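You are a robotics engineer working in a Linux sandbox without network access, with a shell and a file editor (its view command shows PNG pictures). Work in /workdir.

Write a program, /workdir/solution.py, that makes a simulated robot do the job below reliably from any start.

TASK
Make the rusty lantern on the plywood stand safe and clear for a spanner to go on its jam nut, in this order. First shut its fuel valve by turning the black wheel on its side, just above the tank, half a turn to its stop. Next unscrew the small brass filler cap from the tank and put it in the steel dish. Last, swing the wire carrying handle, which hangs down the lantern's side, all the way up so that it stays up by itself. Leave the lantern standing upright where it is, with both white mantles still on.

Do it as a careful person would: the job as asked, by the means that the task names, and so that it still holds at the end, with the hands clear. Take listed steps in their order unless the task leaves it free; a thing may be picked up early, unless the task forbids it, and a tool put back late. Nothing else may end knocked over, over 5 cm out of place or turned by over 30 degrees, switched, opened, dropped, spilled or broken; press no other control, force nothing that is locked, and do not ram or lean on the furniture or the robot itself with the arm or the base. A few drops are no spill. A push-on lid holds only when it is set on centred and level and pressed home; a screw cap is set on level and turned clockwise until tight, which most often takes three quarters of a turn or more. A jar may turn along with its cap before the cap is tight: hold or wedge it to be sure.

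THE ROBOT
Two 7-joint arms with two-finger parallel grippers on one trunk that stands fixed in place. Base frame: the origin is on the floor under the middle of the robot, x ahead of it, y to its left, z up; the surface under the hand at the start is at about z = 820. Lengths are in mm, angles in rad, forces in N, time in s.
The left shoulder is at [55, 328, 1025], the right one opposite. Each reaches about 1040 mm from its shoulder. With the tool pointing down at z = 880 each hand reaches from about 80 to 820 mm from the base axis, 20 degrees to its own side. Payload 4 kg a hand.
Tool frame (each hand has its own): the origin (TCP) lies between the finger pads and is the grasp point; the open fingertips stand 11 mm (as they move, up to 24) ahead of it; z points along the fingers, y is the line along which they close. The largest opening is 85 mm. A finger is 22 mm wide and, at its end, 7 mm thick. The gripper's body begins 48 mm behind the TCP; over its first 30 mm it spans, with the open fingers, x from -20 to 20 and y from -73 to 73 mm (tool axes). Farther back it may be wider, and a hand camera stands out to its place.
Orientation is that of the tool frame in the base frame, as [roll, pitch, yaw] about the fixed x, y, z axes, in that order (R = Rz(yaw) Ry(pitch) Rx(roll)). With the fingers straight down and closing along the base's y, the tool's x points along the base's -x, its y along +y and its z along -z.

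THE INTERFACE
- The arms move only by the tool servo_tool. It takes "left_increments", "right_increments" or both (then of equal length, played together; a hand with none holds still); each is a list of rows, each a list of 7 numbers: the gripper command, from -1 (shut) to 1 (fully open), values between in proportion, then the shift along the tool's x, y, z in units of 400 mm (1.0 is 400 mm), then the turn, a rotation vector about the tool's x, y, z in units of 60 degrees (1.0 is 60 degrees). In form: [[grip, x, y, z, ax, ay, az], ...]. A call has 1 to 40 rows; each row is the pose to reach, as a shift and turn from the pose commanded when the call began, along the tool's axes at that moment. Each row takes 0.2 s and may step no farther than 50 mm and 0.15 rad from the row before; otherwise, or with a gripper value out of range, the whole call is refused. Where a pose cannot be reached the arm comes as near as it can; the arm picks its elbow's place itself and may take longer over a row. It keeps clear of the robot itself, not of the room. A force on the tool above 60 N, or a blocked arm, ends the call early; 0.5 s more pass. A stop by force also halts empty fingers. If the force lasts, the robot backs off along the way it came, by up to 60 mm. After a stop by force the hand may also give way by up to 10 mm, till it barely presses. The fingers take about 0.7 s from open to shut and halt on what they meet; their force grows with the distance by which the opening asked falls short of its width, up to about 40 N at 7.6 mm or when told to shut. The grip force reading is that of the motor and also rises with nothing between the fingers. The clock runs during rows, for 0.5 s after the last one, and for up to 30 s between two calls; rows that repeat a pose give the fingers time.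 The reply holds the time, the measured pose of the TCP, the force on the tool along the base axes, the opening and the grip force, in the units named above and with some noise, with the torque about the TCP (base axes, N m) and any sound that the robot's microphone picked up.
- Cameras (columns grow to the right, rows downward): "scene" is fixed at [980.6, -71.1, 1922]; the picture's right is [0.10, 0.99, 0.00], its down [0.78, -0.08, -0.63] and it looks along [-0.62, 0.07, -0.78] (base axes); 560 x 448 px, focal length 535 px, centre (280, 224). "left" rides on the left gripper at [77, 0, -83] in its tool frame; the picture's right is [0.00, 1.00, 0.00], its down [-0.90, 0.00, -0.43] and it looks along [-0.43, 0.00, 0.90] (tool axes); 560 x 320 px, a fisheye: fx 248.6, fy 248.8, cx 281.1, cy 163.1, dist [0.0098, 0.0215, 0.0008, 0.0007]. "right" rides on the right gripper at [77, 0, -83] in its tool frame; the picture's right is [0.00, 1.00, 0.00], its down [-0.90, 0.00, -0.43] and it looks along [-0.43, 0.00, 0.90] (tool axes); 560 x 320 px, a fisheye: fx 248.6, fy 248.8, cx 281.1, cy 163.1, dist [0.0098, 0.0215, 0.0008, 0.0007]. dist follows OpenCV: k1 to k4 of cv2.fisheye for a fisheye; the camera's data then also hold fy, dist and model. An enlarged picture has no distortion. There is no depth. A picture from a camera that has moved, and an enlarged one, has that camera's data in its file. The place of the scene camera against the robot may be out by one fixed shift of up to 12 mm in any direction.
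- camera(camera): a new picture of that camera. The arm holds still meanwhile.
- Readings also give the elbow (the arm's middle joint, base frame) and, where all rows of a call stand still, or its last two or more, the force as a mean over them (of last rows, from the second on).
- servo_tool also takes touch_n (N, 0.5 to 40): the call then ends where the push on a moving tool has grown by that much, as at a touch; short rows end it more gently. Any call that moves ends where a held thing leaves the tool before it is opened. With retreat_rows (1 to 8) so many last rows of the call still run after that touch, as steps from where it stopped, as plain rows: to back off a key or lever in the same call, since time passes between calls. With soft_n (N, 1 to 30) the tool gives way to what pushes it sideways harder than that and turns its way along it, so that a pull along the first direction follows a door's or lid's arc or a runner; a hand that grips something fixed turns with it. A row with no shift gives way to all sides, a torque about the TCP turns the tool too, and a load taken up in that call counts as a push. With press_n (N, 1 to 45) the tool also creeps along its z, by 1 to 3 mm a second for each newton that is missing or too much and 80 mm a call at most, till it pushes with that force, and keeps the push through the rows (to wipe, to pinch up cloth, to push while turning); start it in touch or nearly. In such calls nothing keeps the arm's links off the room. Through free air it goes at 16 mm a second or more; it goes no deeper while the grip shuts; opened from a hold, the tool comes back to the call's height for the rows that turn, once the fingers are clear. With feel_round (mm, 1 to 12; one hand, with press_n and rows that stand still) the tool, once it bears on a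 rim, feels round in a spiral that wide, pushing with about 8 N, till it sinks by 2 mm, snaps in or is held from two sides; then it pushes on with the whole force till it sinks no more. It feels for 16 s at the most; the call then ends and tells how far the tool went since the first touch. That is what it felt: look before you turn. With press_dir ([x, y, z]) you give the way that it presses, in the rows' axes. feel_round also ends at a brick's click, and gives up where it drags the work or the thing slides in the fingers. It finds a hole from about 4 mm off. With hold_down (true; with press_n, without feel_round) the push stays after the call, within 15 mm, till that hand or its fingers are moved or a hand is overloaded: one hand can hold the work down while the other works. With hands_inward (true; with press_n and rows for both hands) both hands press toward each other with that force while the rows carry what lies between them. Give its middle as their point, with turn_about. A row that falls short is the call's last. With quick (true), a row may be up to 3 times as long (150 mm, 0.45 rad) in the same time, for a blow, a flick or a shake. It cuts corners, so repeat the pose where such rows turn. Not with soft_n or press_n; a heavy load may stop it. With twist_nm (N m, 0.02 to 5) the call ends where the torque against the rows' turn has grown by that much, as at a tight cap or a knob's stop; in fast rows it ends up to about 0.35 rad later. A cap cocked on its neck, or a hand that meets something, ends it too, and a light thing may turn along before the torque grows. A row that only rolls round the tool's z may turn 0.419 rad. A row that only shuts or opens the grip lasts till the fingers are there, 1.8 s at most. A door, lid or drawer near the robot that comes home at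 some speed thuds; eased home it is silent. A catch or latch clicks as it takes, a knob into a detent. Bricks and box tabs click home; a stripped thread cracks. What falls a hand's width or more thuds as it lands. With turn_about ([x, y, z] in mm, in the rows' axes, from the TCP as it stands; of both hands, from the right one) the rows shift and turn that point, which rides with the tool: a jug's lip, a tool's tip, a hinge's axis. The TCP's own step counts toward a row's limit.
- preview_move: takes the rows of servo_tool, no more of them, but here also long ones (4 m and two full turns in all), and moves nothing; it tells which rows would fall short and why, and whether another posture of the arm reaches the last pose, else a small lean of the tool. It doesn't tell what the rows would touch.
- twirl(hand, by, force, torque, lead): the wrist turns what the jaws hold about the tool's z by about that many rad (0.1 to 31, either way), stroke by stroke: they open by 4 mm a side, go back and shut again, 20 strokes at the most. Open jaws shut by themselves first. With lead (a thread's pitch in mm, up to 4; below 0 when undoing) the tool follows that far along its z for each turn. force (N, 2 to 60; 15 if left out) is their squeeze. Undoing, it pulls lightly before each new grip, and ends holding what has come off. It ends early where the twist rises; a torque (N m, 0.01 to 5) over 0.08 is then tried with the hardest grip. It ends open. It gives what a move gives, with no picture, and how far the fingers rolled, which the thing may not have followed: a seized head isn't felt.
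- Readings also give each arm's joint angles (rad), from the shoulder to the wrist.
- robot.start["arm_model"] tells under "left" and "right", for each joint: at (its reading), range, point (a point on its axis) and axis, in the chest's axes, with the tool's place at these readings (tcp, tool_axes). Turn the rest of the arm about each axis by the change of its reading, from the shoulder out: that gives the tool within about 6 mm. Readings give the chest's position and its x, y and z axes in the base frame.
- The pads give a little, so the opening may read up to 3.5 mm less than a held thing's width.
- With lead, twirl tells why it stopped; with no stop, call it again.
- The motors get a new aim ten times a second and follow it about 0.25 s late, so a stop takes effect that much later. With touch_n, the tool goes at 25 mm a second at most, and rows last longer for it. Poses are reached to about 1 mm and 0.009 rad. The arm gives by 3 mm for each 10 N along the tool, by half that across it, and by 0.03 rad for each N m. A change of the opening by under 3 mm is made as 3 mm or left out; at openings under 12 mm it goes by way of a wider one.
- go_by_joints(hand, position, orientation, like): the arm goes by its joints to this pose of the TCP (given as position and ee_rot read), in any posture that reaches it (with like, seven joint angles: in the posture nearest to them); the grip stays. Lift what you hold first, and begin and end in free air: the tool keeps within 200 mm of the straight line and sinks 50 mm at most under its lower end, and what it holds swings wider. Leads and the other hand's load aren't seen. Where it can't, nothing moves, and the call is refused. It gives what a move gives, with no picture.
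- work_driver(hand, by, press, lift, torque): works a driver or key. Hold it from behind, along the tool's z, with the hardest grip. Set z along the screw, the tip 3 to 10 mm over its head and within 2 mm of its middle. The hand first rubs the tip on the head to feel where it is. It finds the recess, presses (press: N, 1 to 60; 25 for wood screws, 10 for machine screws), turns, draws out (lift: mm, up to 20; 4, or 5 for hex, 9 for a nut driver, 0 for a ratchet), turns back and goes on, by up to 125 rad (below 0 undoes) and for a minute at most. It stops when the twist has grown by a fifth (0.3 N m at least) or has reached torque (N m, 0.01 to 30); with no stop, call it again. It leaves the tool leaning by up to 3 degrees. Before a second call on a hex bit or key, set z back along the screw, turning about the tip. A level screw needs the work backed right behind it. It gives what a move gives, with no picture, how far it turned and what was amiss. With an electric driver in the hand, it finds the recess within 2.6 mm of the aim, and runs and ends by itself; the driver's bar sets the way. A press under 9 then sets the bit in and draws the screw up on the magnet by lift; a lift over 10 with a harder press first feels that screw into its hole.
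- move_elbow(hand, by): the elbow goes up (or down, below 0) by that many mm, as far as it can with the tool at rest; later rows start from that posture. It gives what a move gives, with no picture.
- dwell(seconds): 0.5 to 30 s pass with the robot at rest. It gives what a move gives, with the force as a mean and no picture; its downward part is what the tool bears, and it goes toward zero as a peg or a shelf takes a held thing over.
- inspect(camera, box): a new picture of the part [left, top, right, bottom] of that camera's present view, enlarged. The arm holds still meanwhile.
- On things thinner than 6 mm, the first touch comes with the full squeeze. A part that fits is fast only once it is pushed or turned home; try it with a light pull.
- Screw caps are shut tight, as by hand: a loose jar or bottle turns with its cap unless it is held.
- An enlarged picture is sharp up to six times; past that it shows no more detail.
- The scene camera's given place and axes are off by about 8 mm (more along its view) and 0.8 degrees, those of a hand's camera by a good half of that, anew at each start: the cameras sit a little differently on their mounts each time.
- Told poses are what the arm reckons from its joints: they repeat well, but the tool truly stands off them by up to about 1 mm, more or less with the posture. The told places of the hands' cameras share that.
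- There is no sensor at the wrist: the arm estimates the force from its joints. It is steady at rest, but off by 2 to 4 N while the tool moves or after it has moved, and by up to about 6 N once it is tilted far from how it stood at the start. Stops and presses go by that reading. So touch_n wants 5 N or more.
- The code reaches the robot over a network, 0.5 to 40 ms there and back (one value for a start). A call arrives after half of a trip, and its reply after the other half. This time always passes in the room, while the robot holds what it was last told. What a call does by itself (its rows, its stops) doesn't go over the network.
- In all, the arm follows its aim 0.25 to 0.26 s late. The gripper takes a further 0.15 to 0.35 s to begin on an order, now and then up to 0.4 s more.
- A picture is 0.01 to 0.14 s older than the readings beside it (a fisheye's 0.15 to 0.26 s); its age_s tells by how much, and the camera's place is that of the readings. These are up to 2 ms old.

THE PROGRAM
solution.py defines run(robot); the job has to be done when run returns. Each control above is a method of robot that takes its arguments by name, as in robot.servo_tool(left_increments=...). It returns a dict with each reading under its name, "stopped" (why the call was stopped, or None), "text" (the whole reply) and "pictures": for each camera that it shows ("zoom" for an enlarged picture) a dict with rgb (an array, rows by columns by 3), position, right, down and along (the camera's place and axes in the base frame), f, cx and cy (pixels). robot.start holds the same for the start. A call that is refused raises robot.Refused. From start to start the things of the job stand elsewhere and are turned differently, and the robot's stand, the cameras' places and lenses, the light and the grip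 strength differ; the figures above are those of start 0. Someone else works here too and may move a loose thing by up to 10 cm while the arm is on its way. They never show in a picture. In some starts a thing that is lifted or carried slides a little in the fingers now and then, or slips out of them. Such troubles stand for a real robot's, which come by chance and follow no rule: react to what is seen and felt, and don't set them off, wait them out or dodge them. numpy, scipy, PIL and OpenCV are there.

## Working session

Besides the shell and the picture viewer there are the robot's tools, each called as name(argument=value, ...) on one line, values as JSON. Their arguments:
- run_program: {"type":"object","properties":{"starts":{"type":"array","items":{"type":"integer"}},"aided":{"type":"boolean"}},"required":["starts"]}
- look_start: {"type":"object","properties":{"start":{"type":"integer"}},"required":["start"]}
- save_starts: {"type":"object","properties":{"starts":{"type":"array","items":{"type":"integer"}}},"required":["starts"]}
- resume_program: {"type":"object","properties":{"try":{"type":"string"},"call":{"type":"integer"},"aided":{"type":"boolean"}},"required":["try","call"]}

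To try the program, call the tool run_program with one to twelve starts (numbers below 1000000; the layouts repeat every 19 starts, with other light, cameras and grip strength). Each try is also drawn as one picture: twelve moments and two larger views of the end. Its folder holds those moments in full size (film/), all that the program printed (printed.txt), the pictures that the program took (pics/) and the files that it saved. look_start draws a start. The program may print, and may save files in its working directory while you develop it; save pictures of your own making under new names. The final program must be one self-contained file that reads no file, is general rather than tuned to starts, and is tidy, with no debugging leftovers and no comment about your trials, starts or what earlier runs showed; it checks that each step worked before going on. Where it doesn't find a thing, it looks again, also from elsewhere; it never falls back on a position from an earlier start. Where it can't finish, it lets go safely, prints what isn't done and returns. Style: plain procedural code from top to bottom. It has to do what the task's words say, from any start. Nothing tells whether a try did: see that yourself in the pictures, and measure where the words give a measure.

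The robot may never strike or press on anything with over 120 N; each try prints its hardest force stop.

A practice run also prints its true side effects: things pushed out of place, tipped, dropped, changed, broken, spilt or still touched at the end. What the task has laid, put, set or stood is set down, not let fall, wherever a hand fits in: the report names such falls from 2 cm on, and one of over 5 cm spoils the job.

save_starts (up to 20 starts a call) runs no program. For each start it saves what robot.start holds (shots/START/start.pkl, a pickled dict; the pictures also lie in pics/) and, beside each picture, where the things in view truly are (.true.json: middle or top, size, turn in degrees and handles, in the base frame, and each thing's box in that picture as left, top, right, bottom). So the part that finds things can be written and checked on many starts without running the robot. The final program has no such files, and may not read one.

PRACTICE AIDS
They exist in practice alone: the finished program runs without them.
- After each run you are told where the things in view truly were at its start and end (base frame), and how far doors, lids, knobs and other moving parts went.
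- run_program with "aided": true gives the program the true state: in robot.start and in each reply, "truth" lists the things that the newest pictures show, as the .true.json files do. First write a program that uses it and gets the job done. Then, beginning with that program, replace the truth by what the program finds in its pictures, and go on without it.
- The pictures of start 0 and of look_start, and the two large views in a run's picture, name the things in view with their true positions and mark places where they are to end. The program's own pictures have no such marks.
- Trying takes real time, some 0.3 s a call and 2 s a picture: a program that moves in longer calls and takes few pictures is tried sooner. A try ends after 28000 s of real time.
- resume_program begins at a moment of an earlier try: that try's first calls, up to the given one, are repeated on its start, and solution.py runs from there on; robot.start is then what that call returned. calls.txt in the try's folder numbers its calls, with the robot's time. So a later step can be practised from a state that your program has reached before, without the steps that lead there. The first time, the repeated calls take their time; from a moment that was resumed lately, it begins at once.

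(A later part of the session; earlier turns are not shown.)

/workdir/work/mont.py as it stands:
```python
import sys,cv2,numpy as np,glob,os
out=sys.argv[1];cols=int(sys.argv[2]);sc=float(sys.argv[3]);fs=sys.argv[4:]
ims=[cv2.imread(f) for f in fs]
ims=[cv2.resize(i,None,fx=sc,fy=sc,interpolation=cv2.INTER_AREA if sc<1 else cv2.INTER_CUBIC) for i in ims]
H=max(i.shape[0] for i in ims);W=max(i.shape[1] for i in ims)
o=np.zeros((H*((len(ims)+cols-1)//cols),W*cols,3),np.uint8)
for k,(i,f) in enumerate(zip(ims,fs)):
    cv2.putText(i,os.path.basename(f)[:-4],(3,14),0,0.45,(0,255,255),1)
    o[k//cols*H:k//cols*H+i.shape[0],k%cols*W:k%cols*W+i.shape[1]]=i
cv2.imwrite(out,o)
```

```bash
cd /workdir && cat src/f_task.py
```

```text
# ---------------------------------------------------------------- coming up to the lantern

def at_lantern(point, axes):
    """A pose of the tool, given in the lantern's frame."""
    return placed(point, state["lantern"]), turn(UP, state["lantern"][3]) @ axes


def arc(pose_at, first, last, step, **options):
    """The poses that pose_at gives for angles from first to last."""
    count = int(np.ceil(abs(last - first) / step)) + 1
    return [pose_at(angle, **options) for angle in np.linspace(first, last, count)]


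def gates(roll):
    """Poses well clear of the lantern, facing it, at which the arm may change its posture."""
    foot = state["lantern"][:3]
    facing = azimuth_of(foot - state["arm"]["point"][1])
    return [(foot + 250 * UP - 330 * heading(facing + aside),
             tool_axes(heading(facing + aside, 38), UP) @ turn(UP, roll)) for aside in (40, 25)]


def look():
    """See the lantern from here or, failing that, from farther off."""
    for _ in range(4):
        if see_lantern():
            return
        if attempt([shifted(drawn_back(here(), 25), 20 * UP)]):
            break
    raise Trouble("the lantern is not to be seen")


def come_to_lantern(roll, way):
    """Take up a posture, at a gate, that suits the poses which way() gives."""
    set_jaws(OPEN)
    for _ in range(3):
        planned = state["lantern"]
        change_posture([[gate] + way() for gate in gates(roll)])
        look()
        if np.linalg.norm((state["lantern"] - planned)[:2]) < 45:
            return


def survey():
    """Move the hands out of the way and find the lantern and, if it shows, the dish."""
    move([shifted(here(), [0.0, -100.0, 80.0])])
    found = any(spot_lantern(camera) for camera in ("scene", "left", "right"))
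    move([shifted(here("left"), [-120.0, 220.0, 20.0])], hand="left")
    if not (found or spot_lantern("scene") or spot_lantern("left")):
        raise Trouble("the lantern is not to be seen")
    state["dish"] = see_dish("scene", BENCH_MIDDLE, BENCH_REACH)


# ---------------------------------------------------------------- the valve

FIRST_ROLL, LAST_ROLL = -95.0, 100.0


def wheel_pose(roll, back=0.0):
    """The fingertips on the wheel's rim, just short of the plate above it."""
    inward = heading(WHEEL_AZIMUTH + 180)
    return at_lantern(WHEEL_FACE - inward * (FINGERTIP - 6.8 + back), tool_axes(inward, UP) @ turn(UP, roll))


def wheel_way():
    return ([wheel_pose(0, 110)] + arc(wheel_pose, 85, FIRST_ROLL, 45, back=70)
            + arc(wheel_pose, FIRST_ROLL, LAST_ROLL, 45) + [wheel_pose(LAST_ROLL, 70), wheel_pose(0, 200)])


def roll_now():
    return azimuth_of(wheel_pose(0)[1].T @ here()[1][:, 0])


def turn_wheel(turned):
    """Turn the gripped wheel clockwise, slowly near its stop; give how far, and whether it stuck."""
    slow = FIRST_ROLL + max(1.0, 160 - turned)
    why = (attempt(arc(wheel_pose, FIRST_ROLL, slow, 6), twist_nm=0.35)
           or attempt(arc(wheel_pose, slow, min(slow + 35, LAST_ROLL), 1.2), twist_nm=0.22))
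    return roll_now() - FIRST_ROLL, bool(why) and "torque" in why


def shut_valve():
    """Turn the wheel until it sticks after half a turn, or twice at one place just short of that."""
    come_to_lantern(-85, wheel_way)
    set_jaws(WHEEL_WIDTH + 12)
    for roll, back in ((0, 110), (85, 70)):
        move([wheel_pose(roll, back)])
        look()
    turned = 0.0
    for _ in range(5):
        move(arc(wheel_pose, roll_now(), FIRST_ROLL, 45, back=70))
        look()
        move_exactly([wheel_pose(FIRST_ROLL, 15)])
        move_exactly([wheel_pose(FIRST_ROLL)], step=5)
        set_jaws(0)
        by, stuck = turn_wheel(turned) if abs(opening() - WHEEL_WIDTH) < 3.5 else (0.0, False)
        turned += by
        set_jaws(WHEEL_WIDTH + 12)
        move([drawn_back(here(), 70)], step=15)
        loosen(10.0, 5.0)
        if (stuck and turned > (160 if by < 5 else 177)) or turned > 250:
            move([wheel_pose(0, 200)])
            return
    raise Trouble("the wheel did not come to its stop")


# ---------------------------------------------------------------- unscrewing the cap
# The lantern's top leaves no room for a hand above the cap. The hand leans away from the
# lantern and swings round the cap's axis, stroke by stroke.

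FIRST_AZIMUTH, LAST_AZIMUTH = -22.0, 42.0
THREAD_TURN, THREAD_RISE = 540.0, 3.0


def cap_pose(azimuth, rise=0.0, back=0.0):
    fingers = heading(azimuth, 45)
    return at_lantern(CAP + rise * UP - fingers * (FINGERTIP - 10.0 + back), tool_axes(fingers, -UP))


def cap_exit():
    return shifted(cap_pose(LAST_AZIMUTH, 25), -110 * heading(state["lantern"][3] + LAST_AZIMUTH))


def cap_way():
    return ([cap_pose(35, back=110), cap_pose(5, back=100), cap_pose(FIRST_AZIMUTH, back=30)]
            + arc(cap_pose, FIRST_AZIMUTH, LAST_AZIMUTH, 8) + [cap_exit()])


def cap_comes_off(lift=7.0):
    """Lift the gripped cap a little; tell whether the neck under it stayed behind."""
    neck = placed(CAP - 14 * UP, state["lantern"])
    region = neck + 22 * np.array([UP, -UP])
    start, before = here(), corrected(enlarged("right", region), state["mount"])
    if attempt([shifted(start, lift * UP)], step=2) and opening() < 8:
        return True
    risen = here()[0] - start[0]
    after = corrected(enlarged("right", region + risen), state["mount"])
    likeness = []
    for picture, point, size in ((before, neck, 0.0), (after, neck, 1.5), (after, neck + risen, 1.5)):
        pixel, depth = project(picture, point)
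        across, down = np.meshgrid(np.arange(-7 - size, 7 + size, 0.1), np.arange(-5 - size, 5 + size, 0.1))
        likeness.append(sample(toned(picture), pixel + np.stack([across, down], -1) * picture["f"] / depth))
    stayed, came = (cv2.matchTemplate(patch, likeness[0], cv2.TM_CCOEFF_NORMED).max() for patch in likeness[1:])
    state["dbg"] = stayed, came
    if stayed > came:
        return True
    move([start], step=2)
    return False


def unscrew_cap():
    come_to_lantern(180, cap_way)
    move([cap_pose(35, back=110)])
    look()
    turned, sure = 0.0, False
    for _ in range(20):
        rise = THREAD_RISE * min(1.0, turned / THREAD_TURN)
        if not sure:
            move([drawn_back(here(), 30), cap_pose(5, rise, 100)])
            set_jaws(OPEN)
            look()
            set_jaws(CAP_WIDTH + 13)
            move([cap_pose(FIRST_AZIMUTH, rise, 30)])
        move_exactly([cap_pose(FIRST_AZIMUTH, rise)], step=10)
        set_jaws(0)
        gripped = abs(opening() - CAP_WIDTH) < 3
        sure = gripped and turned > 0
        if gripped:
            move(arc(cap_pose, FIRST_AZIMUTH, LAST_AZIMUTH, 4, rise=rise))
            turned += LAST_AZIMUTH - FIRST_AZIMUTH
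        loosen(5.0, 3.0)
        if gripped and turned > THREAD_TURN and cap_comes_off():
            return
        set_jaws(CAP_WIDTH + 13)
        if sure:
            move(arc(cap_pose, LAST_AZIMUTH, FIRST_AZIMUTH, 6, rise=rise))
    raise Trouble("the cap did not come off")


# ---------------------------------------------------------------- the cap's way to the dish

LOOK_HEIGHT = 175.0


def holds_cap():
    return state["jaws"] == 0 and opening() > 8


def carry(way, **options):
    """Move through these poses; a cap that slips out does not end the move."""
    while way:
        held, why = holds_cap(), attempt(way[:1], **options)
        if not why:
            way = way[1:]
        elif held and not holds_cap():
            state["lost at"] = here()[0]
            set_jaws(CAP_WIDTH + 13)
        else:
            raise Trouble("a move ended early: " + why)


def hover(point, low=None):
    """Bring the hand to point, fingers down, in a posture from which it also gets to low."""
    way = [point] if low is None else [point, low]
    ways = [[(p, tool_axes(-UP, -heading(azimuth))) for p in way] for azimuth in range(-90, 121, 15)]
    turns = [angle_between(here()[1], way[0][1]) for way in ways]
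    eases = np.array([follow(joints_now(), [here()] + way)[1][0] for way in ways])
    if eases.max() > 0.05:
        carry(ways[np.argmax(np.minimum(eases, 0.3) - np.array(turns) / 2000)][:1], step=25)
    else:
        carry([shifted(here(), 80 * UP)])
        carry(change_posture([[shifted(way[0], 80 * UP)] + way for way in ways[::3]])[1:2])


def clear_of_lantern(point):
    """The nearest point to this one at which an upright hand has room beside the lantern."""
    away = (point - state["lantern"][:3]) * [1, 1, 0]
    return point + unit(away) * max(0.0, 230 - np.linalg.norm(away))


def find_dish():
    """Hover over the dish and give its place."""
    for guess in ("last seen", "scene", (380, -300), (380, -60), (380, -520)):
        if guess == "scene":
            state["dish"] = see_dish("scene", BENCH_MIDDLE, BENCH_REACH)
        elif guess != "last seen":
            state["dish"] = np.array([*guess, TABLE_Z])
        for _ in range(3):
            if state["dish"] is None:
                break
            expected = state["dish"]
            hover(clear_of_lantern(expected) + LOOK_HEIGHT * UP, clear_of_lantern(expected) + 35 * UP)
            state["dish"] = see_dish("right", expected, 200)
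            if state["dish"] is not None and np.linalg.norm(state["dish"] - expected) < 45:
                return state["dish"]
    raise Trouble("the dish is not to be seen")


def feel_down(lowest):
    """Sink slowly until the hand or its load bears on something; tell whether it did."""
    p, R = here()
    return bool(attempt([(np.array([p[0], p[1], lowest]), R)], step=1.5, touch_n=6))


def set_cap_down(dish):
    """Lower the cap to the dish's floor and let go of it there; tell whether that was done."""
    floor = dish + DISH_FLOOR[1] * UP
    above = here()
    carry([(floor + 70 * UP, above[1])], step=15)
    landed = False
    if holds_cap() and see_dish("right", dish, 20) is not None:
        for _ in range(3):
            landed = feel_down(floor[2] + FINGERTIP - 5) and here()[0][2] < floor[2] + FINGERTIP + 18
            if landed or not holds_cap():
                break
    landed = landed and holds_cap()
    if landed:
        set_jaws(opening() + 16)
    elif not holds_cap():
        state["lost at"] = here()[0]
    carry([shifted(here(), 50 * UP), above], step=15)
    return landed


def cap_lies_in(dish):
    floor = dish + (DISH_FLOOR[1] + 8) * UP
    return any(np.linalg.norm(at_height(sight, floor[2]) - floor) < DISH_FLOOR[0] for sight in brass_sights(floor))


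def find_cap():
    """Look round where the cap was lost until two views agree on a spot of brass."""
    centre, sights = np.r_[state["lost at"][:2], (TABLE_Z + STAND_Z) / 2], []
    set_jaws(OPEN)
    for x, y in ((0, 0), (0, -90), (-90, 0), (-90, 110), (110, -160), (0, -260), (-90, -180)):
        view = clear_of_lantern(centre + [x, y, 200.0])
        try:
            hover(np.r_[max(view[0], 300.0), view[1:]])
        except Trouble:
            continue
        new = brass_sights(centre)
        crossings = [crossing(old, sight) for old in sights for sight in new if old[1] @ sight[1] < 0.99]
        spots = [spot for spot, gap in crossings if gap < 5 and TABLE_Z - 10 < spot[2] < STAND_Z + 30]
        if spots:
            return min(spots, key=lambda spot: np.linalg.norm(spot - centre))
        sights += new
    raise Trouble("the fallen cap is not to be seen")


def pick_up_cap():
    """Take the fallen cap from above; beside the lantern the hand leans away from it."""
    cap = find_cap()
    room = clear_of_lantern(cap)
    hover(room + 130 * UP, room + 20 * UP)
    spots = [at_height(sight, cap[2]) for sight in brass_sights(cap)]
    cap = min(spots + [cap + [20.0, 0.0, 0.0]], key=lambda spot: np.linalg.norm(spot - cap))
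    above, axes = here(), here()[1]
    to_lantern = (state["lantern"][:3] - cap) * [1, 1, 0]
    if np.linalg.norm(to_lantern) < 165:
        axes = tool_axes(heading(azimuth_of(to_lantern), 65), -UP)
    tip = axes @ [6.0 * (axes[2, 2] > -0.99), 0.0, FINGERTIP]
    set_jaws(CAP_WIDTH + 24)
    over = cap - tip + 25 * UP, axes
    move([drawn_back(over, 60), over], step=15)
    if feel_down(over[0][2] - 45):
        move([shifted(here(), 2.5 * UP)])
    set_jaws(0)
    state["lost at"] = cap
    carry([shifted(here(), 25 * UP), drawn_back(over, 60), above], step=15)


def put_cap_in_dish():
    state["lost at"] = here()[0]
    carry([shifted(here(), 15 * UP), cap_exit()], step=10)
    for _ in range(6):
        if not holds_cap():
            pick_up_cap()
        if holds_cap() and set_cap_down(find_dish()):
            state["lost at"] = here()[0]
            if cap_lies_in(find_dish()):
                move([shifted(here(), 120 * UP)])
                return
    raise Trouble("the cap did not get into the dish")


# ---------------------------------------------------------------- the handle
# The handle stays up only within a few degrees of upright. The jaws go loosely round one
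# of its legs, so that it can follow its own hinge, and are opened round it to try it.

CAGE = 12.0


def handle_pose(swing, back=0.0):
    axes, fingers = handle_axes(swing), heading(HINGE_AZIMUTH + 3, 28)
    return at_lantern(HINGE + BOW(3.85) @ axes - fingers * (12.0 + back), tool_axes(fingers, -axes[1]))


def handle_way():
    return [handle_pose(HANGING, 70)] + arc(handle_pose, HANGING, UPRIGHT, 8) + [handle_pose(UPRIGHT, 70)]


def balance_handle():
    """Ease the caged handle upright and open the jaws; tell whether it stands free between them."""
    aim = UPRIGHT + 1.0
    for _ in range(4):
        set_jaws(CAGE)
        move(arc(handle_pose, aim - 10, aim, 0.7))
        set_jaws(34)
        act("dwell", seconds=2)
        swing = see_swing()
        if swing is None:
            return False
        if abs(swing - aim) < 3.5:
            return True
        aim -= 2.0 * np.sign(swing - aim)
    return False


def raise_handle():
    come_to_lantern(-85, handle_way)
    for _ in range(3):
        move([handle_pose(HANGING, 70)])
        look()
        set_jaws(24)
        move_exactly([handle_pose(HANGING, 25)])
        move_exactly([handle_pose(HANGING)], step=8)
        set_jaws(CAGE)
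        move(arc(handle_pose, HANGING, UPRIGHT - 9, 3))
        if balance_handle():
            move([drawn_back(here(), 70)], step=10)
            if see_swing() is not None:
                return
        else:
            set_jaws(CAGE)
            move(arc(handle_pose, UPRIGHT, HANGING + 3, 3))
            set_jaws(24)
            move([drawn_back(here(), 70)], step=10)
        loosen(10.0, 5.0)
    raise Trouble("the handle did not stay up")


# ---------------------------------------------------------------- the job

def let_go():
    """Put down a cap that is being carried, open the jaws and draw the hand back."""
    if holds_cap() and here()[1][2, 2] < -0.95:
        feel_down(TABLE_Z + FINGERTIP)
    set_jaws(min(OPEN, opening() + 14))
    attempt([drawn_back(here(), 70)], step=10, touch_n=10)


def run(robot):
    warnings.filterwarnings("ignore", message="Gimbal lock")
    state.update(robot=robot, reply=robot.start, arm=read_arm(robot.start), jaws=OPEN)
    steps = [("find the lantern", survey), ("shut the valve", shut_valve), ("unscrew the cap", unscrew_cap),
             ("put the cap in the dish", put_cap_in_dish), ("raise the handle", raise_handle)]
    for done, (_, step) in enumerate(steps):
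        try:
            step()
        except (Trouble, robot.Refused) as trouble:
            let_go()
            print("Not done: %s (%s)." % (", ".join(name for name, _ in steps[done:]), trouble))
            return
    print("The valve is shut, the cap lies in the dish and the handle stands up.")
```

```bash
cd /workdir && cat src/e_find.py
```

```text
def corrected(picture, mount):
    """The picture with its camera shifted and turned by mount, in the camera's own axes."""
    axes = camera_axes(picture)
    right, down, along = (axes @ Rotation.from_rotvec(np.radians(mount[3:])).as_matrix()).T
    return dict(picture, position=picture["position"] + axes @ mount[:3], right=right, down=down, along=along)


def whole_view(camera):
    """A new picture, taken once the arm has come to rest."""
    act("dwell", seconds=0.5)
    return state["robot"].camera(camera=camera)["pictures"][camera]


def enlarged(camera, points):
    """A new, enlarged picture of the part of the camera's view that holds these points."""
    whole = whole_view(camera)
    size = np.array(whole["rgb"].shape[1::-1])
    pixels = np.clip(project(whole, points.reshape(-1, 3))[0], 0, size)
    side = int(np.clip(np.ptp(pixels, axis=0).max() + 20, 90, size.min()))
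    left, top = np.clip((pixels.min(0) + pixels.max(0) - side) / 2, 0, size - side).astype(int).tolist()
    return state["robot"].inspect(camera=camera, box=[left, top, left + side, top + side])["pictures"]["zoom"]


def past_fingers(picture, points):
    """Which of these points the hand's camera sees clear of the hand's own fingers."""
    lens = np.array([[0.0, 1.0, 0.0], [-0.902, 0.0, -0.431], [-0.431, 0.0, 0.902]])
    ray = (points - picture["position"]) @ camera_axes(picture) @ lens
    _, y, z = (CAMERA_PLACE + ray * (66.0 / np.maximum(-ray[:, :1], 1e-3))).T
    half = opening() / 2
    return (z > 30) | (np.abs(y) > half + 46 - z) | ((np.abs(y) < 0.7 * half) & (z > -45))


# ---------------------------------------------------------------- finding the lantern
# The belief holds the lantern's x, y, z and yaw, then the shift and turn of the hand's
# camera on its mount; doubt is their covariance. Every look improves both.

MOUNT_DOUBT = [4.0, 4.0, 4.0, 0.45, 0.45, 0.45]
SHAKE = [0.4, 0.4, 0.4, 0.08, 0.08, 0.08]


def in_sight(picture, points, pose):
    pixels, depth = project(picture, points)
    inside = (pixels > 8).all(1) & (pixels < np.array(picture["rgb"].shape[1::-1]) - 8).all(1)
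    return inside & (depth > 40) & unhidden(points, pose, picture["position"]) & past_fingers(picture, points)


def nearest_edges(picture, image, outline, radii, doubt):
    """For each point of the outline: the edge or wire's middle near it, and how far off that is (mm)."""
    pixels, depth = project(picture, outline)
    scale = (picture["f"] / np.maximum(depth[:, :1], 1.0))[..., None]
    along = unit(pixels[:, 1] - pixels[:, 0] + 1e-9)[:, None]
    across = along[..., ::-1] * [-1.0, 1.0]
    offsets = np.linspace(-3, 3, 49)
    line = pixels[:, :1] + across * scale * doubt * offsets[:, None]
    sides = []
    for side in (-1, 1):
        at = line + side * across * scale * radii[:, None, None]
        rise = sum(sample(image, at + k * along + across) - sample(image, at + k * along - across)
                   for k in (-2, 0, 2))
        sides.append(np.linalg.norm(rise, axis=2) / 3)
    strength = np.sqrt(sides[0] * sides[1])
    peak = (strength >= np.roll(strength, -1, 1)) & (strength > np.roll(strength, 1, 1)) & (np.abs(offsets) < 3)
    worth = peak * (strength > 8) * strength / (strength + 15) * np.exp(-offsets ** 2 / 4)
    best, each = worth.argmax(1), np.arange(len(outline))
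    return line[each, best], across[:, 0] / scale[:, 0], worth[each, best] > 0


def adjust(picture, matches, start, prior, doubt, spread):
    """One robust least-squares step from start: the belief, this view's shake, and their doubt."""
    points, target, across = matches
    firmness = np.linalg.inv(block_diag(doubt, np.diag(np.square(SHAKE))))
    misses = np.array([((project(corrected(picture, x[4:10] + x[10:]), placed(points, x[:4]))[0] - target)
                        * across).sum(1) for x in start + 0.01 * np.eye(17, 16, -1)])
    miss, J, change = misses[0], (misses[1:] - misses[0]).T / 0.01, np.zeros(16)
    for _ in range(6):
        weight = 1 / (1 + (2 * (miss + J @ change) / spread) ** 2)
        total = J.T @ (J * weight[:, None]) + firmness
        change = -np.linalg.solve(total, J.T @ (weight * miss) + firmness @ (start - np.r_[prior, np.zeros(6)]))
    return start + change, np.linalg.inv(total)[:10, :10]


def aligned(picture, pose):
    """The pose near this one at which the whole lantern agrees best with the picture."""
    outline, radii = lantern_outline()
    seen = in_sight(picture, placed(outline[:, 0], pose), pose)
    scale = picture["f"] / np.linalg.norm(pose[:3] + HINGE / 2 - picture["position"])
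    for step in (3.5, 1.5):
        field = edge_field(picture, 0.6 * step * scale)
        shifts, turns = grid(np.zeros(3), 2 * step, step, 2 * step), step * np.arange(-2, 3)
        scores = [agreement(picture, field, shifts[:, None, None] + placed(outline[seen], pose + [0, 0, 0, yaw]),
                            radii[seen]).sum(1) for yaw in turns]
        row, column = np.unravel_index(np.argmax(scores), np.shape(scores))
        pose = pose + np.r_[shifts[column], turns[row]]
    return pose


def fit_view(picture, pose):
    """Fit the lantern to one picture of the hand's; give the fit's merit, its values and its matches."""
    outline, radii = lantern_outline()
    image, doubt = toned(picture), state["doubt"] + np.diag([400.0, 400.0, 100.0, 100.0] + [0.0] * 6)
    prior = np.r_[aligned(corrected(picture, state["mount"]), pose), state["mount"]]
    x = np.r_[prior, np.zeros(6)]
    for spread in (2.0, 1.5, 1.0, 1.0, 0.7, 0.5):
        view, edges = corrected(picture, x[4:10] + x[10:]), placed(outline, x[:4])
        target, across, found = nearest_edges(view, image, edges, radii, spread)
        seen = in_sight(view, edges[:, 0], x[:4])
        matches = outline[seen & found, 0], target[seen & found], across[seen & found]
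        x = adjust(picture, matches, x, prior, doubt, spread)[0]
    return agreement(view, edge_field(view, 1.0), edges, radii)[seen].sum() / max(100, seen.sum()), x, matches


def likely_yaw(picture, place):
    """The yaw at which the lantern's posts, wheel, cap and handle agree best with the picture."""
    outline = lantern_outline()[0][len(round_outline()):]
    field = edge_field(picture, 2.5 * picture["f"] / np.linalg.norm(place + HINGE / 2 - picture["position"]))
    yaws, scores = np.arange(-180.0, 180.0, 2.0), []
    for yaw in yaws:
        edges = placed(outline, np.r_[place, yaw])
        scores.append(agreement(picture, field, edges)[unhidden(edges[:, 0], place, picture["position"])].sum())
    return yaws[np.argmax(scores)]


def believe(belief, doubt):
    state.update(belief=belief, doubt=doubt, lantern=belief[:4], mount=belief[4:])


def loosen(shift, yaw):
    """Allow for the lantern having slid and turned by about so much."""
    state["doubt"] = state["doubt"] + np.diag(np.square([shift, shift, 0.0, yaw] + [0.0] * 6))


def see_lantern():
    """Look at the lantern with the hand's camera and improve the belief; tell whether it was seen."""
    expected = state["lantern"]
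    picture = enlarged("right", placed(lantern_outline()[0], expected))
    view = corrected(picture, state["mount"])
    fits = [fit_view(picture, expected)]
    for place in best_places(view, round_outline(), grid(expected[:3], 130, 5, 10), 2)[0]:
        turns = {0.0, wrapped(likely_yaw(view, place) - expected[3])}
        fits += [fit_view(picture, np.r_[place, expected[3] + by]) for by in turns]
    merit, x, matches = max(fits, key=lambda fit: fit[0])
    elsewhere = np.linalg.norm(x[:2] - expected[:2]) > 15 or abs(x[3] - expected[3]) > 5
    if merit < (0.4 if elsewhere else 0.28):
        return False
    if elsewhere:
        loosen(100.0, 90.0)
    for _ in range(2):
        x, doubt = adjust(picture, matches, x, state["belief"], state["doubt"], 0.7)
    believe(x[:10], doubt)
    return True


def spot_lantern(camera):
    """Find the lantern roughly, anywhere in this camera's view; tell whether it is there."""
    places = grid(BENCH_MIDDLE + (STAND_Z - TABLE_Z) * UP, BENCH_REACH, 5)
    (place,), (score,) = best_places(whole_view(camera), round_outline(), places, 1)
    if score < 0.22:
        return False
    picture = enlarged(camera, place + lantern_outline()[0])
    place = best_places(picture, round_outline(), grid(place, 30, 2), 1)[0][0]
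    believe(np.r_[place, likely_yaw(picture, place), np.zeros(6)],
            np.diag(np.square([30.0, 30.0, 10.0, 10.0] + MOUNT_DOUBT)))
    return True


def see_swing():
    """The swing of the handle if the hand's camera sees it near upright, else None."""
    swings = UPRIGHT + np.arange(-14, 14.1, 0.25)
    outlines = placed(np.array([handle_outline(swing) for swing in swings]), state["lantern"])
    picture = corrected(enlarged("right", outlines), state["mount"])
    seen = np.array([in_sight(picture, outline[:, 0], state["lantern"]) for outline in outlines])
    scores = (agreement(picture, edge_field(picture, 2.0), outlines, WIRE) * seen).sum(1)
    scores /= np.maximum(15, seen.sum(1))
    state["dbg"] = scores
    return swings[np.argmax(scores)] if scores.max() > 0.3 else None


# ---------------------------------------------------------------- finding the dish and the cap

def true_view(camera):
    """A whole new picture, with what is known of the camera's mount put right."""
    picture = whole_view(camera)
    return corrected(picture, state["mount"]) if camera == "right" else picture


def see_dish(camera, centre, reach):
    """The place of the dish within reach of centre as this camera sees it, or None."""
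    picture = true_view(camera)
    outline = np.vstack([circle(*DISH_RIM, 40), circle(*DISH_FLOOR, 40)])
    floor = np.vstack([circle(radius, DISH_FLOOR[1], 12)[:, 0] for radius in (20, 35, 50)])
    places, scores = best_places(picture, outline, grid(centre, reach, 4), 8)
    shine = sample(picture["rgb"].min(2), project(picture, places[:, None] + floor)[0]).mean(1) / 255
    state["dbg"] = (places[np.argmax(scores * shine)], np.round(scores, 2).tolist(), np.round(shine, 2).tolist())
    return places[np.argmax(scores * shine)] if (scores * shine).max() > 0.25 else None


def brass_sights(centre):
    """The hand camera's lines of sight to cap-sized spots of brass on the level round centre."""
    picture, reach, step = true_view("right"), 330, 1.5
    places = grid(centre, reach, step)
    side = int(np.sqrt(len(places)))
    colours = sample(picture["rgb"].astype(np.float32), project(picture, places)[0]).reshape(side, side, 3)
    red, green, blue = np.moveaxis(cv2.GaussianBlur(colours, (0, 0), 1.0), -1, 0)
    brass = (red > 35) & (blue < 0.4 * red) & (green > 0.55 * red) & (green < 0.95 * red)
    brass = cv2.morphologyEx(brass.astype(np.uint8), cv2.MORPH_CLOSE, np.ones((5, 5)))
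    _, _, boxes, middles = cv2.connectedComponentsWithStats(brass)
    cap_sized = (boxes[:, 2:4].max(1) * step < 42) & (boxes[:, 4] * step ** 2 > 70)
    spots = [centre + np.r_[middle * step - reach, 0.0] for middle in middles[cap_sized]]
    return [(picture["position"], unit(spot - picture["position"])) for spot in spots]


def crossing(one, other):
    """The point where two lines of sight come nearest, and the gap between them there."""
    (a, u), (b, v) = one, other
    s, t = np.linalg.lstsq(np.column_stack([u, -v]), b - a, rcond=None)[0]
    return (a + s * u + b + t * v) / 2, np.linalg.norm(a + s * u - b - t * v)


def at_height(sight, z):
    origin, direction = sight
    return origin + direction * (z - origin[2]) / direction[2]
```

```bash
cd /workdir && cat src/c_model.py src/d_see.py work/dev.py
```

```text
# ---------------------------------------------------------------- the shapes of the things
# The lantern's own frame has its origin under the middle of the tank. An outline is
# an array of point pairs: a point on an edge, and one a millimetre farther along it.

BENCH_MIDDLE, BENCH_REACH = np.array([550.0, 0.0, TABLE_Z]), (400, 680)
STAND_Z = TABLE_Z + 65.0
CAP = np.array([-86.9, -3.2, 80.5])
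CAP_WIDTH = 22.0
WHEEL_AZIMUTH = -87.3
WHEEL_FACE = 82.4 * heading(WHEEL_AZIMUTH) + 104.0 * UP
WHEEL_WIDTH = 26.0
HINGE = 237.0 * UP
HINGE_AZIMUTH = 27.0
HANGING, UPRIGHT = 21.0, 180.0
WIRE = 2.1
BOW = CubicSpline(np.arange(17), [
    [-75.1, 8, 2.5], [-74.9, 40, 0.9], [-74.8, 80, -2.5], [-74.8, 115, -5.5], [-73.3, 145, -8.0],
    [-68.0, 170, -8.2], [-46.6, 195, -4.2], [-21.5, 212, -3.0], [2.6, 216, -4.5], [20.2, 214, -0.6],
    [46.8, 195, 3.2], [67.0, 170, 1.7], [75.0, 145, 4.1], [78.2, 115, 3.1], [75.5, 80, 4.1],
    [74.9, 40, 2.2], [74.6, 8, -0.2]])
SOLID_DISCS = [(124, 70), (105, 36), (75, 50), (60, 64), (45, 72), (30, 74), (15, 74), (5, 74)]
DISH_RIM, DISH_FLOOR = (73.5, 42.0), (62.0, 14.0)


def circle(radius, height, count, first=0.0, last=360.0):
    a = np.radians(np.linspace(first, last, count, endpoint=False))[:, None] + [0.0, 1.0 / radius]
    return np.stack([radius * np.cos(a), radius * np.sin(a), np.full_like(a, height)], -1)


def upright_line(foot, length, count):
    heights = np.linspace(0.0, length, count)[:, None] + [0.0, 1.0]
    return foot + heights[..., None] * UP


def handle_axes(swing):
    """Rows: along the hinge, from it to the bow's top, and the way the bow swings up."""
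    hinge = heading(HINGE_AZIMUTH)
    outward = turn(hinge, -swing) @ -UP
    return np.array([hinge, outward, np.cross(outward, hinge)])


def handle_outline(swing):
    u = np.linspace(0, 16, 49)
    return HINGE + np.stack([BOW(u), BOW(u) + unit(BOW(u, 1))], 1) @ handle_axes(swing)


def round_outline():
    """The lantern's edges that look the same however it is turned."""
    return np.vstack([circle(71.1, 239.7, 40), circle(56.9, 239.7, 32), circle(72.8, 123.3, 40),
                      circle(76.0, 1.0, 40)])


def lantern_outline():
    """The lantern's edges and wires, and the radius of each (none for an edge)."""
    label = circle(9.2, 0.0, 12) @ tool_axes(heading(WHEEL_AZIMUTH), UP).T + WHEEL_FACE
    edges = np.vstack([round_outline(), label, circle(10.7, 3.7, 12) + CAP])
    posts = [upright_line(67.1 * heading(27.5 + 90 * k) + 131 * UP, 102, 10) for k in range(4)]
    wires = np.vstack(posts + [upright_line(275 * UP, 55, 8), handle_outline(HANGING)])
    cap = upright_line(CAP - 5 * UP, 7, 8)
    return np.vstack([edges, wires, cap]), np.repeat([0.0, WIRE, CAP_WIDTH / 2], [len(edges), len(wires), len(cap)])


def placed(points, pose):
    """Points of the lantern's frame in the base frame; pose is x, y, z and yaw."""
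    return points @ turn(UP, pose[3]).T + pose[:3]


def unhidden(points, pose, eye):
    """Which of these points the lantern's own body leaves in sight of eye."""
    seen = np.ones(len(points), bool)
    points, eye = points - pose[:3], eye - pose[:3]
    for height, radius in SOLID_DISCS:
        share = (height - points[:, 2]) / (eye[2] - points[:, 2] + 1e-9)
        crossing = points + share[:, None] * (eye - points)
        seen &= ~((share > 0) & (share < 1) & (np.abs(points[:, 2] - height) > 1.5)
                  & (np.hypot(crossing[:, 0], crossing[:, 1]) < radius))
    return seen


# ---------------------------------------------------------------- pictures

def project(picture, points):
    """Where points of the base frame lie in a picture, and how far they are ahead of it."""
    x, y, z = np.moveaxis((points - picture["position"]) @ camera_axes(picture), -1, 0)
    aside = np.hypot(x, y) + 1e-9
    if picture.get("model") == "fisheye":
        a = np.arctan2(aside, z)
        spread = a * (1 + sum(k * a ** (2 * n + 2) for n, k in enumerate(picture["dist"])))
    else:
        spread = aside / np.maximum(z, 1.0)
    pixels = np.stack([x, y], -1) * (picture["f"] * spread / aside)[..., None]
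    return pixels + [picture["cx"], picture["cy"]], z


def camera_axes(picture):
    return np.column_stack([picture["right"], picture["down"], picture["along"]])


def sample(image, pixels):
    """The image's values at these places, and zero outside of it."""
    flat = (pixels.reshape(-1, 2) - 0.5).astype(np.float32)
    rows = np.resize(flat, (len(flat) // 1000 + 1, 1000, 2))
    values = cv2.remap(image, rows, None, cv2.INTER_LINEAR)
    return values.reshape(-1, *image.shape[2:])[:len(flat)].reshape(pixels.shape[:-1] + image.shape[2:])


def toned(picture):
    """The picture smoothed, with its dark parts lifted."""
    return cv2.GaussianBlur(np.sqrt(picture["rgb"].astype(np.float32) * 255), (0, 0), 1.0)


def edge_field(picture, blur):
    """The direction of the edges at each pixel as a doubled angle, of length 1 at most."""
    gy, gx = np.gradient(toned(picture), axis=(0, 1))
    field = np.stack([(gx * gx - gy * gy).sum(2), (2 * gx * gy).sum(2)], -1)
    field /= (gx * gx + gy * gy).sum(2, keepdims=True) + 40.0
    return cv2.GaussianBlur(field, (0, 0), blur)


def agreement(picture, field, outlines, radii=0.0):
    """How well the picture's edges run along each point of these outlines, at radii beside it."""
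    pixels, depth = project(picture, outlines)
    tx, ty = np.moveaxis(unit(pixels[..., 1, :] - pixels[..., 0, :] + 1e-9), -1, 0)
    beside = np.stack([-ty, tx], -1) * (radii * picture["f"] / np.maximum(depth[..., 0], 1.0))[..., None]
    found = sum(sample(field, pixels[..., 0, :] + side * beside) for side in (-1, 1)) / 2
    return found[..., 0] * (ty * ty - tx * tx) - found[..., 1] * 2 * tx * ty


def grid(centre, reach, step, height=0.0):
    """Places round centre, as far as reach in x and y and as far as height in z."""
    spans = [np.arange(-r, r + 0.1, step) for r in (*np.broadcast_to(reach, 2), height)]
    return centre + np.stack(np.meshgrid(*spans), -1).reshape(-1, 3)


def best_places(picture, outline, places, count):
    """The places, well apart, at which the outline agrees best with the picture, and their scores."""
    scale = picture["f"] / np.median(np.linalg.norm(places - picture["position"], axis=1))
    field = edge_field(picture, 2.0 * scale)
    scores = np.concatenate([agreement(picture, field, part[:, None, None] + outline).mean(1)
                             for part in np.array_split(places, len(places) // 2000 + 1)])
    chosen, left = [], scores.copy()
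    for _ in range(count):
        chosen.append(np.argmax(left))
        left[np.linalg.norm(places - places[chosen[-1]], axis=1) < 25] = -1
    return places[chosen], scores[chosen]


np.set_printoptions(precision=1,suppress=True,linewidth=250)
def _tr():
    r=state['robot'].camera(camera='right');o={}
    for t in r.get('truth',[]):
        if t['name'] in('fuel valve wheel','pressure lantern','filler cap','lantern bail'): o[t['name']]=(t['centre'],t.get('now',t.get('yaw')),t.get('tilt'))
    return ' | '.join(f'{k.split()[-1]} {v[0]} {v[1]} {v[2] or ""}' for k,v in sorted(o.items()))
def _wrap(name,info=lambda:'',truth=False):
    f=globals()[name]
    def g(*a,**k):
        r=f(*a,**k);p=state['reply']
        print(f"{p['time_s']:.0f} {name} -> {r if not isinstance(r,list) else len(r)} {info()} {_tr() if truth else ''}")
        return r
    globals()[name]=g
_m=[]
_fv=fit_view
def fit_view(*a):
    r=_fv(*a);_m.append(round(float(r[0]),2));return r
def _pop():
    o=list(_m);_m.clear();return o
_ft=lambda:f"op {opening()} F {state['reply']['right_ft_force']} T {state['reply']['right_ft_torque']} p {here()[0]}"
_wrap('see_lantern',lambda:f"{_pop()} {state['lantern']} m {state['mount'][:3]}")
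_wrap('spot_lantern',lambda:state.get('lantern'))
_wrap('see_dish',lambda:(state['dbg'][1][:3],state['dbg'][2][:3]))
_wrap('see_swing',lambda:np.round(state['dbg'][::6],1).tolist()+[round(float(state['dbg'].max()),2)],True)
_wrap('turn_wheel',_ft,True)
_wrap('cap_comes_off',lambda:state['dbg'],True)
_wrap('feel_down',_ft,True)
_wrap('cap_lies_in',truth=True)
_wrap('find_cap',truth=True)
_wrap('pick_up_cap',_ft,True)
_wrap('brass_sights')
_act=act
def act(tool,**k):
    r=_act(tool,**k)
    if r['stopped'] or 'out of reach' in r['text'] or 'thud' in r['text']: print('   !',r['time_s'],tool,(r['stopped'] or '')[:90],'REACH' if 'out of reach' in r['text'] else '','THUD' if 'thud' in r['text'] else '',here()[0],opening())
    return r
```

```bash
cd /workdir && ls runs/018_start2 runs/018_start2/pics | head -80 && head -40 runs/018_start2/printed.txt | cut -c1-330
```

```text
runs/018_start2:
calls.txt
film
film.png
pics
printed.txt
solution.py

runs/018_start2/pics:
000_left.json
000_left.png
000_right.json
000_right.png
000_scene.json
000_scene.png
003_scene.json
003_scene.png
005_scene.json
005_scene.png
006_zoom.json
006_zoom.png
009_scene.json
009_scene.png
014_right.json
014_right.png
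015_zoom.json
015_zoom.png
020_right.json
020_right.png
021_zoom.json
021_zoom.png
025_right.json
025_right.png
026_zoom.json
026_zoom.png
030_right.json
030_right.png
031_zoom.json
031_zoom.png
040_right.json
040_right.png
046_right.json
046_right.png
047_zoom.json
047_zoom.png
057_right.json
057_right.png
067_right.json
067_right.png
068_zoom.json
068_zoom.png
072_right.json
072_right.png
073_zoom.json
073_zoom.png
078_right.json
078_right.png
079_zoom.json
079_zoom.png
092_right.json
092_right.png
093_zoom.json
093_zoom.png
151_right.json
151_right.png
152_zoom.json
152_zoom.png
155_right.json
155_right.png
156_zoom.json
156_zoom.png
157_right.json
157_right.png
162_right.json
162_right.png
166_right.json
166_right.png
171_right.json
171_right.png
174_right.json
6 spot_lantern -> True [653. 138. 885.  -2.] 
9 see_dish -> [ 334. -124.  820.] ([0.75, 0.38, 0.32], [0.87, 0.76, 0.36]) 
26 see_lantern -> True [0.47, 0.47, 0.47, 0.41, 0.41] [649.7 140.5 884.2  -0.4] m [ 0.1  0.1 -0.1] 
34 see_lantern -> True [0.55, 0.55, 0.55, 0.22, 0.22] [648.  143.4 887.   -0.1] m [ 2.7 -0.3 -1.5] 
41 see_lantern -> True [0.6, 0.6, 0.6, 0.34, 0.34] [650.4 147.8 885.9  -0.3] m [ 4.8 -1.4  2.5] 
51 see_lantern -> True [0.59, 0.59, 0.59, 0.31, 0.29] [650.8 148.9 885.8  -0.3] m [ 5.1 -2.   3.1] 
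   ! 61.1 servo_tool stopped in row 5 (right hand): the torque grew by the amount asked; the commanded pose is    [655.3  49.5 989.9] 26.1
61 turn_wheel -> (19.83992368125446, True) op 26.1 F [3.6, 0.6, 0.4] T [0.0, 0.61, 0.34] p [655.3  49.5 989.9] cap [564.0, 147.0, 968.0] -90.0  | wheel [655.0, 74.0, 989.0] 160.2  | bail [670.0, 108.0, 1003.0] -0.0  | lantern [640.0, 150.0, 1052.0] -90.0 
67 see_lantern -> True [0.58, 0.58, 0.58, 0.33, 0.34] [651.4 149.5 885.8  -0.2] m [ 5.1 -2.   3.1] 
   ! 84.6 servo_tool stopped in row 22 (right hand): the torque grew by the amount asked; the commanded pose is   [656.4  50.4 989.5] 26.1
85 turn_wheel -> (160.7638132084088, True) op 26.1 F [2.6, 0.6, -0.2] T [0.26, 0.49, 0.64] p [656.4  50.4 989.5] cap [565.0, 148.0, 969.0] -91.0  | wheel [656.0, 73.0, 990.0] -0.0  | bail [672.0, 108.0, 1003.0] -0.0  | lantern [642.0, 150.0, 1052.0] -91.0 
107 see_lantern -> True [0.54, 0.54, 0.54, 0.35, 0.35] [652.  146.4 885.8  -0.6] m [ 5.  -1.9  3.5] 
113 see_lantern -> True [0.47, 0.47, 0.47, 0.25, 0.26] [652.4 147.9 885.7  -0.5] m [ 4.9 -1.9  3.5] 
119 see_lantern -> True [0.45, 0.45, 0.45, 0.24, 0.22] [652.8 148.4 885.5  -0.5] m [ 4.8 -1.9  3.8] 
138 see_lantern -> True [0.48, 0.48, 0.48, 0.19, 0.19] [654.1 149.9 885.5   0.2] m [ 4.8 -1.9  3.7] 
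233 cap_comes_off -> True (np.float32(0.740903), np.float32(0.105833896)) cap [567.0, 147.0, 977.0] 127.0  | wheel [660.0, 76.0, 989.0] 0.0  | bail [675.0, 110.0, 1003.0] -0.0  | lantern [644.0, 152.0, 1052.0] -89.0 
242 see_dish -> [ 334. -120.  820.] ([0.58, 0.22, 0.18], [0.83, 0.22, 0.78]) 
245 see_dish -> None ([0.29, 0.09, 0.08], [0.52, 0.43, 0.58]) 
250 see_dish -> [ 334. -120.  820.] ([0.62, 0.2, 0.19], [0.89, 0.25, 0.85]) 
253 see_dish -> None ([0.3, 0.1, 0.08], [0.51, 0.45, 0.57]) 
258 see_dish -> [ 334. -120.  820.] ([0.6, 0.21, 0.19], [0.8, 0.22, 0.76]) 
261 see_dish -> None ([0.3, 0.09, 0.09], [0.57, 0.49, 0.63]) 
266 see_dish -> [ 334. -120.  820.] ([0.6, 0.22, 0.19], [0.85, 0.23, 0.8]) 
269 see_dish -> None ([0.29, 0.09, 0.08], [0.51, 0.44, 0.57]) 
274 see_dish -> [ 330. -120.  820.] ([0.61, 0.22, 0.17], [0.86, 0.24, 0.24]) 
277 see_dish -> None ([0.3, 0.11, 0.05], [0.49, 0.54, 0.42]) 
282 see_dish -> [ 330. -120.  820.] ([0.59, 0.21, 0.17], [0.87, 0.25, 0.25]) 
286 see_dish -> None ([0.31, 0.1, 0.08], [0.51, 0.45, 0.55]) 
   ! 308.1 servo_tool stopped in row 12 (right hand): the force on the tool changed by as much as was asked; the   [ 329.1 -119.8  860.7] 21.9
308 feel_down -> True op 21.9 F [0.7, -0.3, 1.8] T [0.12, 0.51, -0.01] p [ 329.1 -119.8  860.7] cap [330.0, -119.0, 848.0] 131.0 45 | wheel [660.0, 76.0, 989.0] 0.0  | bail [675.0, 110.0, 1003.0] -0.0  | lantern [644.0, 152.0, 1052.0] -89.0 
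Not done: put the cap in the dish, raise the handle (the cap did not get into the dish).
```

```bash
cd /workdir && for s in 1 3 5; do echo == $s; grep -E "turn_wheel|torque" runs/018_start$s/printed.txt | cut -c1-250; done; grep -n "twist" runs/018_start2/calls.txt | cut -c1-200 | head; python3 work/mont.py /tmp/m.png 2 1.5 runs/018_start2/pics/157_right.png runs/018_start2/pics/162_right.png runs/018_start2/pics/166_right.png runs/018_start2/pics/171_right.png
```

```text
== 1
   ! 73.8 servo_tool stopped in row 26 (right hand): the torque grew by the amount asked; the commanded pose is   [705.5  51.4 989.5] 25.9
74 turn_wheel -> (187.692908420131, True) op 25.9 F [0.7, 3.1, 1.3] T [0.26, -0.28, 0.33] p [705.5  51.4 989.5] cap [614.0, 145.0, 968.0] -89.0  | wheel [706.0, 74.0, 989.0] 0.2  | bail [722.0, 109.0, 1003.0] -0.0  | lantern [691.0, 150.0, 1052.0] -8
== 3
   ! 60.3 servo_tool stopped in row 4 (right hand): the torque grew by the amount asked; the commanded pose is    [652.9  49.9 989.9] 26.0
60 turn_wheel -> (10.385807913512522, True) op 26.0 F [0.9, -1.0, 3.5] T [-0.21, 0.08, -0.24] p [652.9  49.9 989.9] cap [563.0, 147.0, 968.0] -90.0  | wheel [654.0, 74.0, 989.0] 169.5  | bail [670.0, 108.0, 1003.0] -0.0  | lantern [640.0, 150.0, 1052
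   ! 79.7 servo_tool stopped in row 3 (right hand): the torque grew by the amount asked; the commanded pose is    [653.   49.8 991.1] 25.5
80 turn_wheel -> (150.85145267973428, True) op 25.5 F [-0.7, 0.0, 3.5] T [-0.36, -0.04, -0.29] p [653.   49.8 991.1] cap [561.0, 148.0, 968.0] -91.0  | wheel [651.0, 73.0, 989.0] 20.1  | bail [668.0, 107.0, 1003.0] -0.0  | lantern [638.0, 150.0, 1052
105 turn_wheel -> (35.30946743994295, False) op 26.0 F [1.0, 1.5, 6.8] T [-0.37, -0.55, 0.14] p [648.5  50.1 991.1] cap [561.0, 147.0, 969.0] -91.0  | wheel [651.0, 73.0, 989.0] -0.0  | bail [668.0, 107.0, 1003.0] -0.0  | lantern [638.0, 149.0, 1052.
   ! 124.5 servo_tool stopped in row 23 (right hand): the torque grew by the amount asked; the commanded pose is   [648.8  49.9 990.6] 25.5
124 turn_wheel -> (23.90773691423918, True) op 25.5 F [-0.2, 0.2, 3.8] T [-0.51, -0.06, -0.27] p [648.8  49.9 990.6] cap [562.0, 148.0, 968.0] -91.0  | wheel [652.0, 74.0, 989.0] 0.7  | bail [668.0, 108.0, 1003.0] -0.0  | lantern [639.0, 150.0, 1052.
== 5
   ! 70.5 servo_tool stopped in row 4 (right hand): the torque grew by the amount asked; the commanded pose is    [705.2  50.1 989.8] 26.0
70 turn_wheel -> (161.79518647323656, True) op 26.0 F [1.6, 0.8, 0.9] T [0.31, 0.38, -0.07] p [705.2  50.1 989.8] cap [614.0, 146.0, 969.0] -90.0  | wheel [705.0, 73.0, 990.0] 17.7  | bail [721.0, 107.0, 1003.0] -0.0  | lantern [691.0, 149.0, 1052.0]
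   ! 92.0 servo_tool stopped in row 14 (right hand): the torque grew by the amount asked; the commanded pose is   [706.3  51.1 990. ] 25.5
92 turn_wheel -> (14.224621657219672, True) op 25.5 F [1.6, -0.4, 1.8] T [0.13, 0.4, -0.12] p [706.3  51.1 990. ] cap [614.0, 147.0, 968.0] -90.0  | wheel [706.0, 74.0, 989.0] 3.8  | bail [721.0, 108.0, 1003.0] -0.0  | lantern [691.0, 150.0, 1052.0] 
   ! 106.8 servo_tool stopped in row 6 (right hand): the torque grew by the amount asked; the commanded pose is    [706.2  52.1 989.7] 26.0
107 turn_wheel -> (4.312434439219373, True) op 26.0 F [2.2, 0.0, 1.0] T [0.16, 0.32, 0.14] p [706.2  52.1 989.7] cap [613.0, 149.0, 968.0] -91.0  | wheel [703.0, 75.0, 989.0] 0.5  | bail [720.0, 109.0, 1003.0] -0.0  | lantern [690.0, 151.0, 1052.0] -
```

View /tmp/m.png

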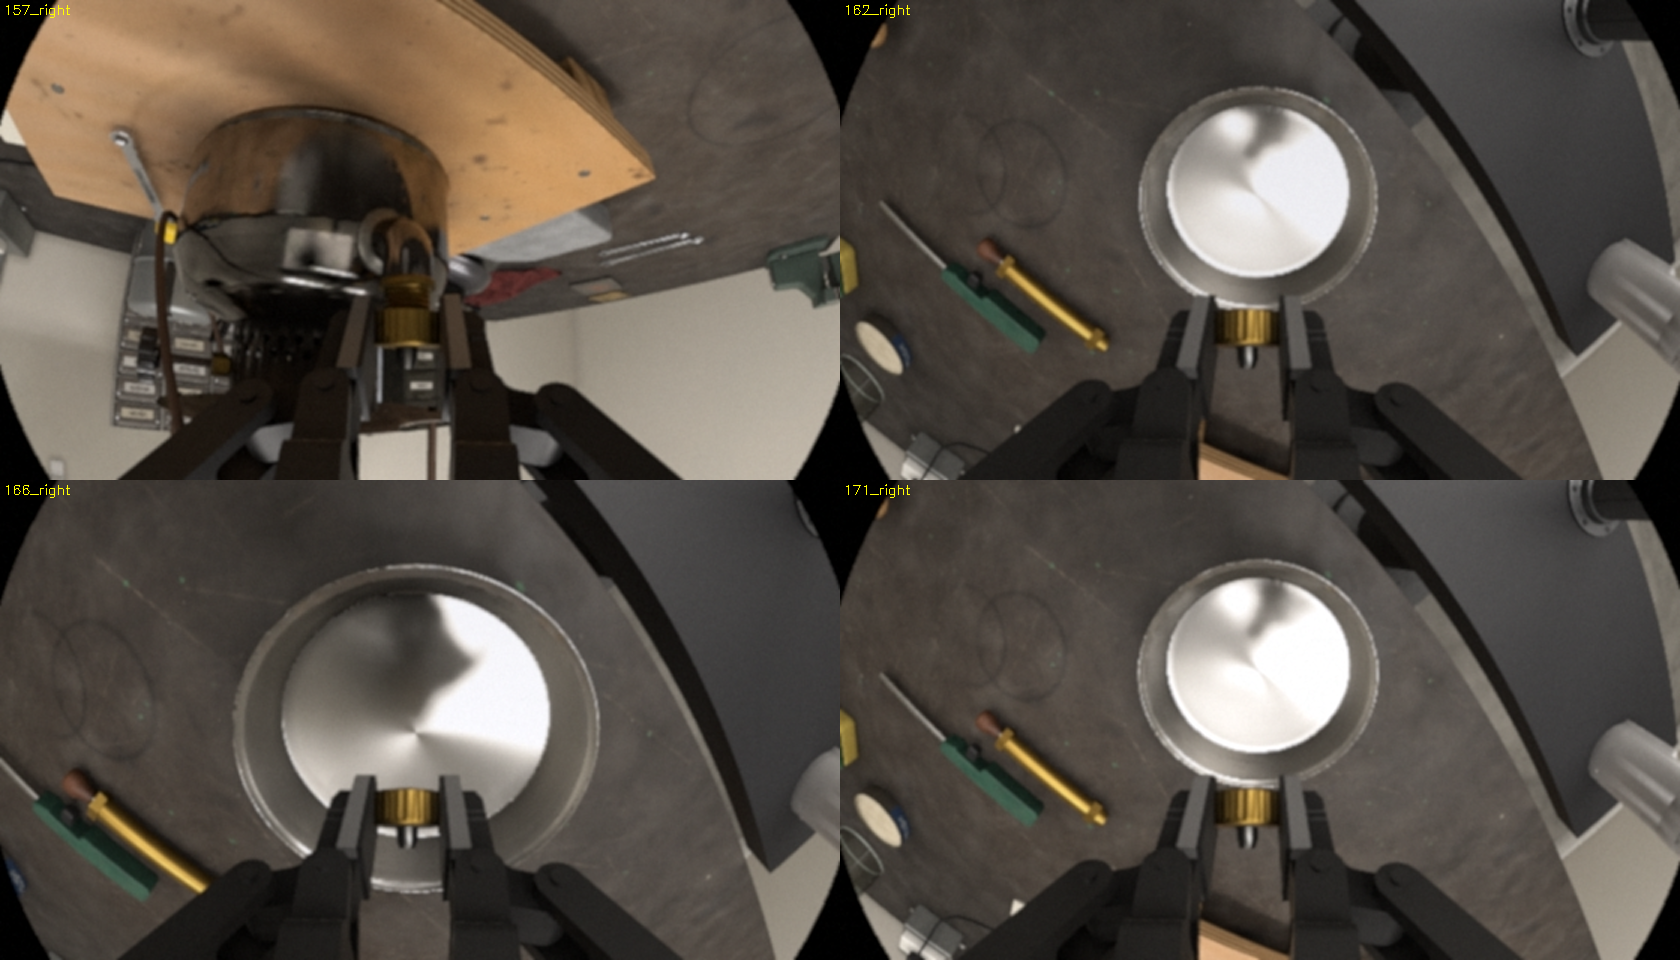

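```bash
cd /workdir && ls runs/018_start3/pics | grep zoom.png | head -12; python3 work/mont.py /tmp/m.png 3 0.8 $(ls runs/018_start3/pics/*zoom.png | sed -n 3,8p)
```

```text
006_zoom.png
015_zoom.png
021_zoom.png
026_zoom.png
031_zoom.png
045_zoom.png
062_zoom.png
079_zoom.png
098_zoom.png
102_zoom.png
108_zoom.png
122_zoom.png
```

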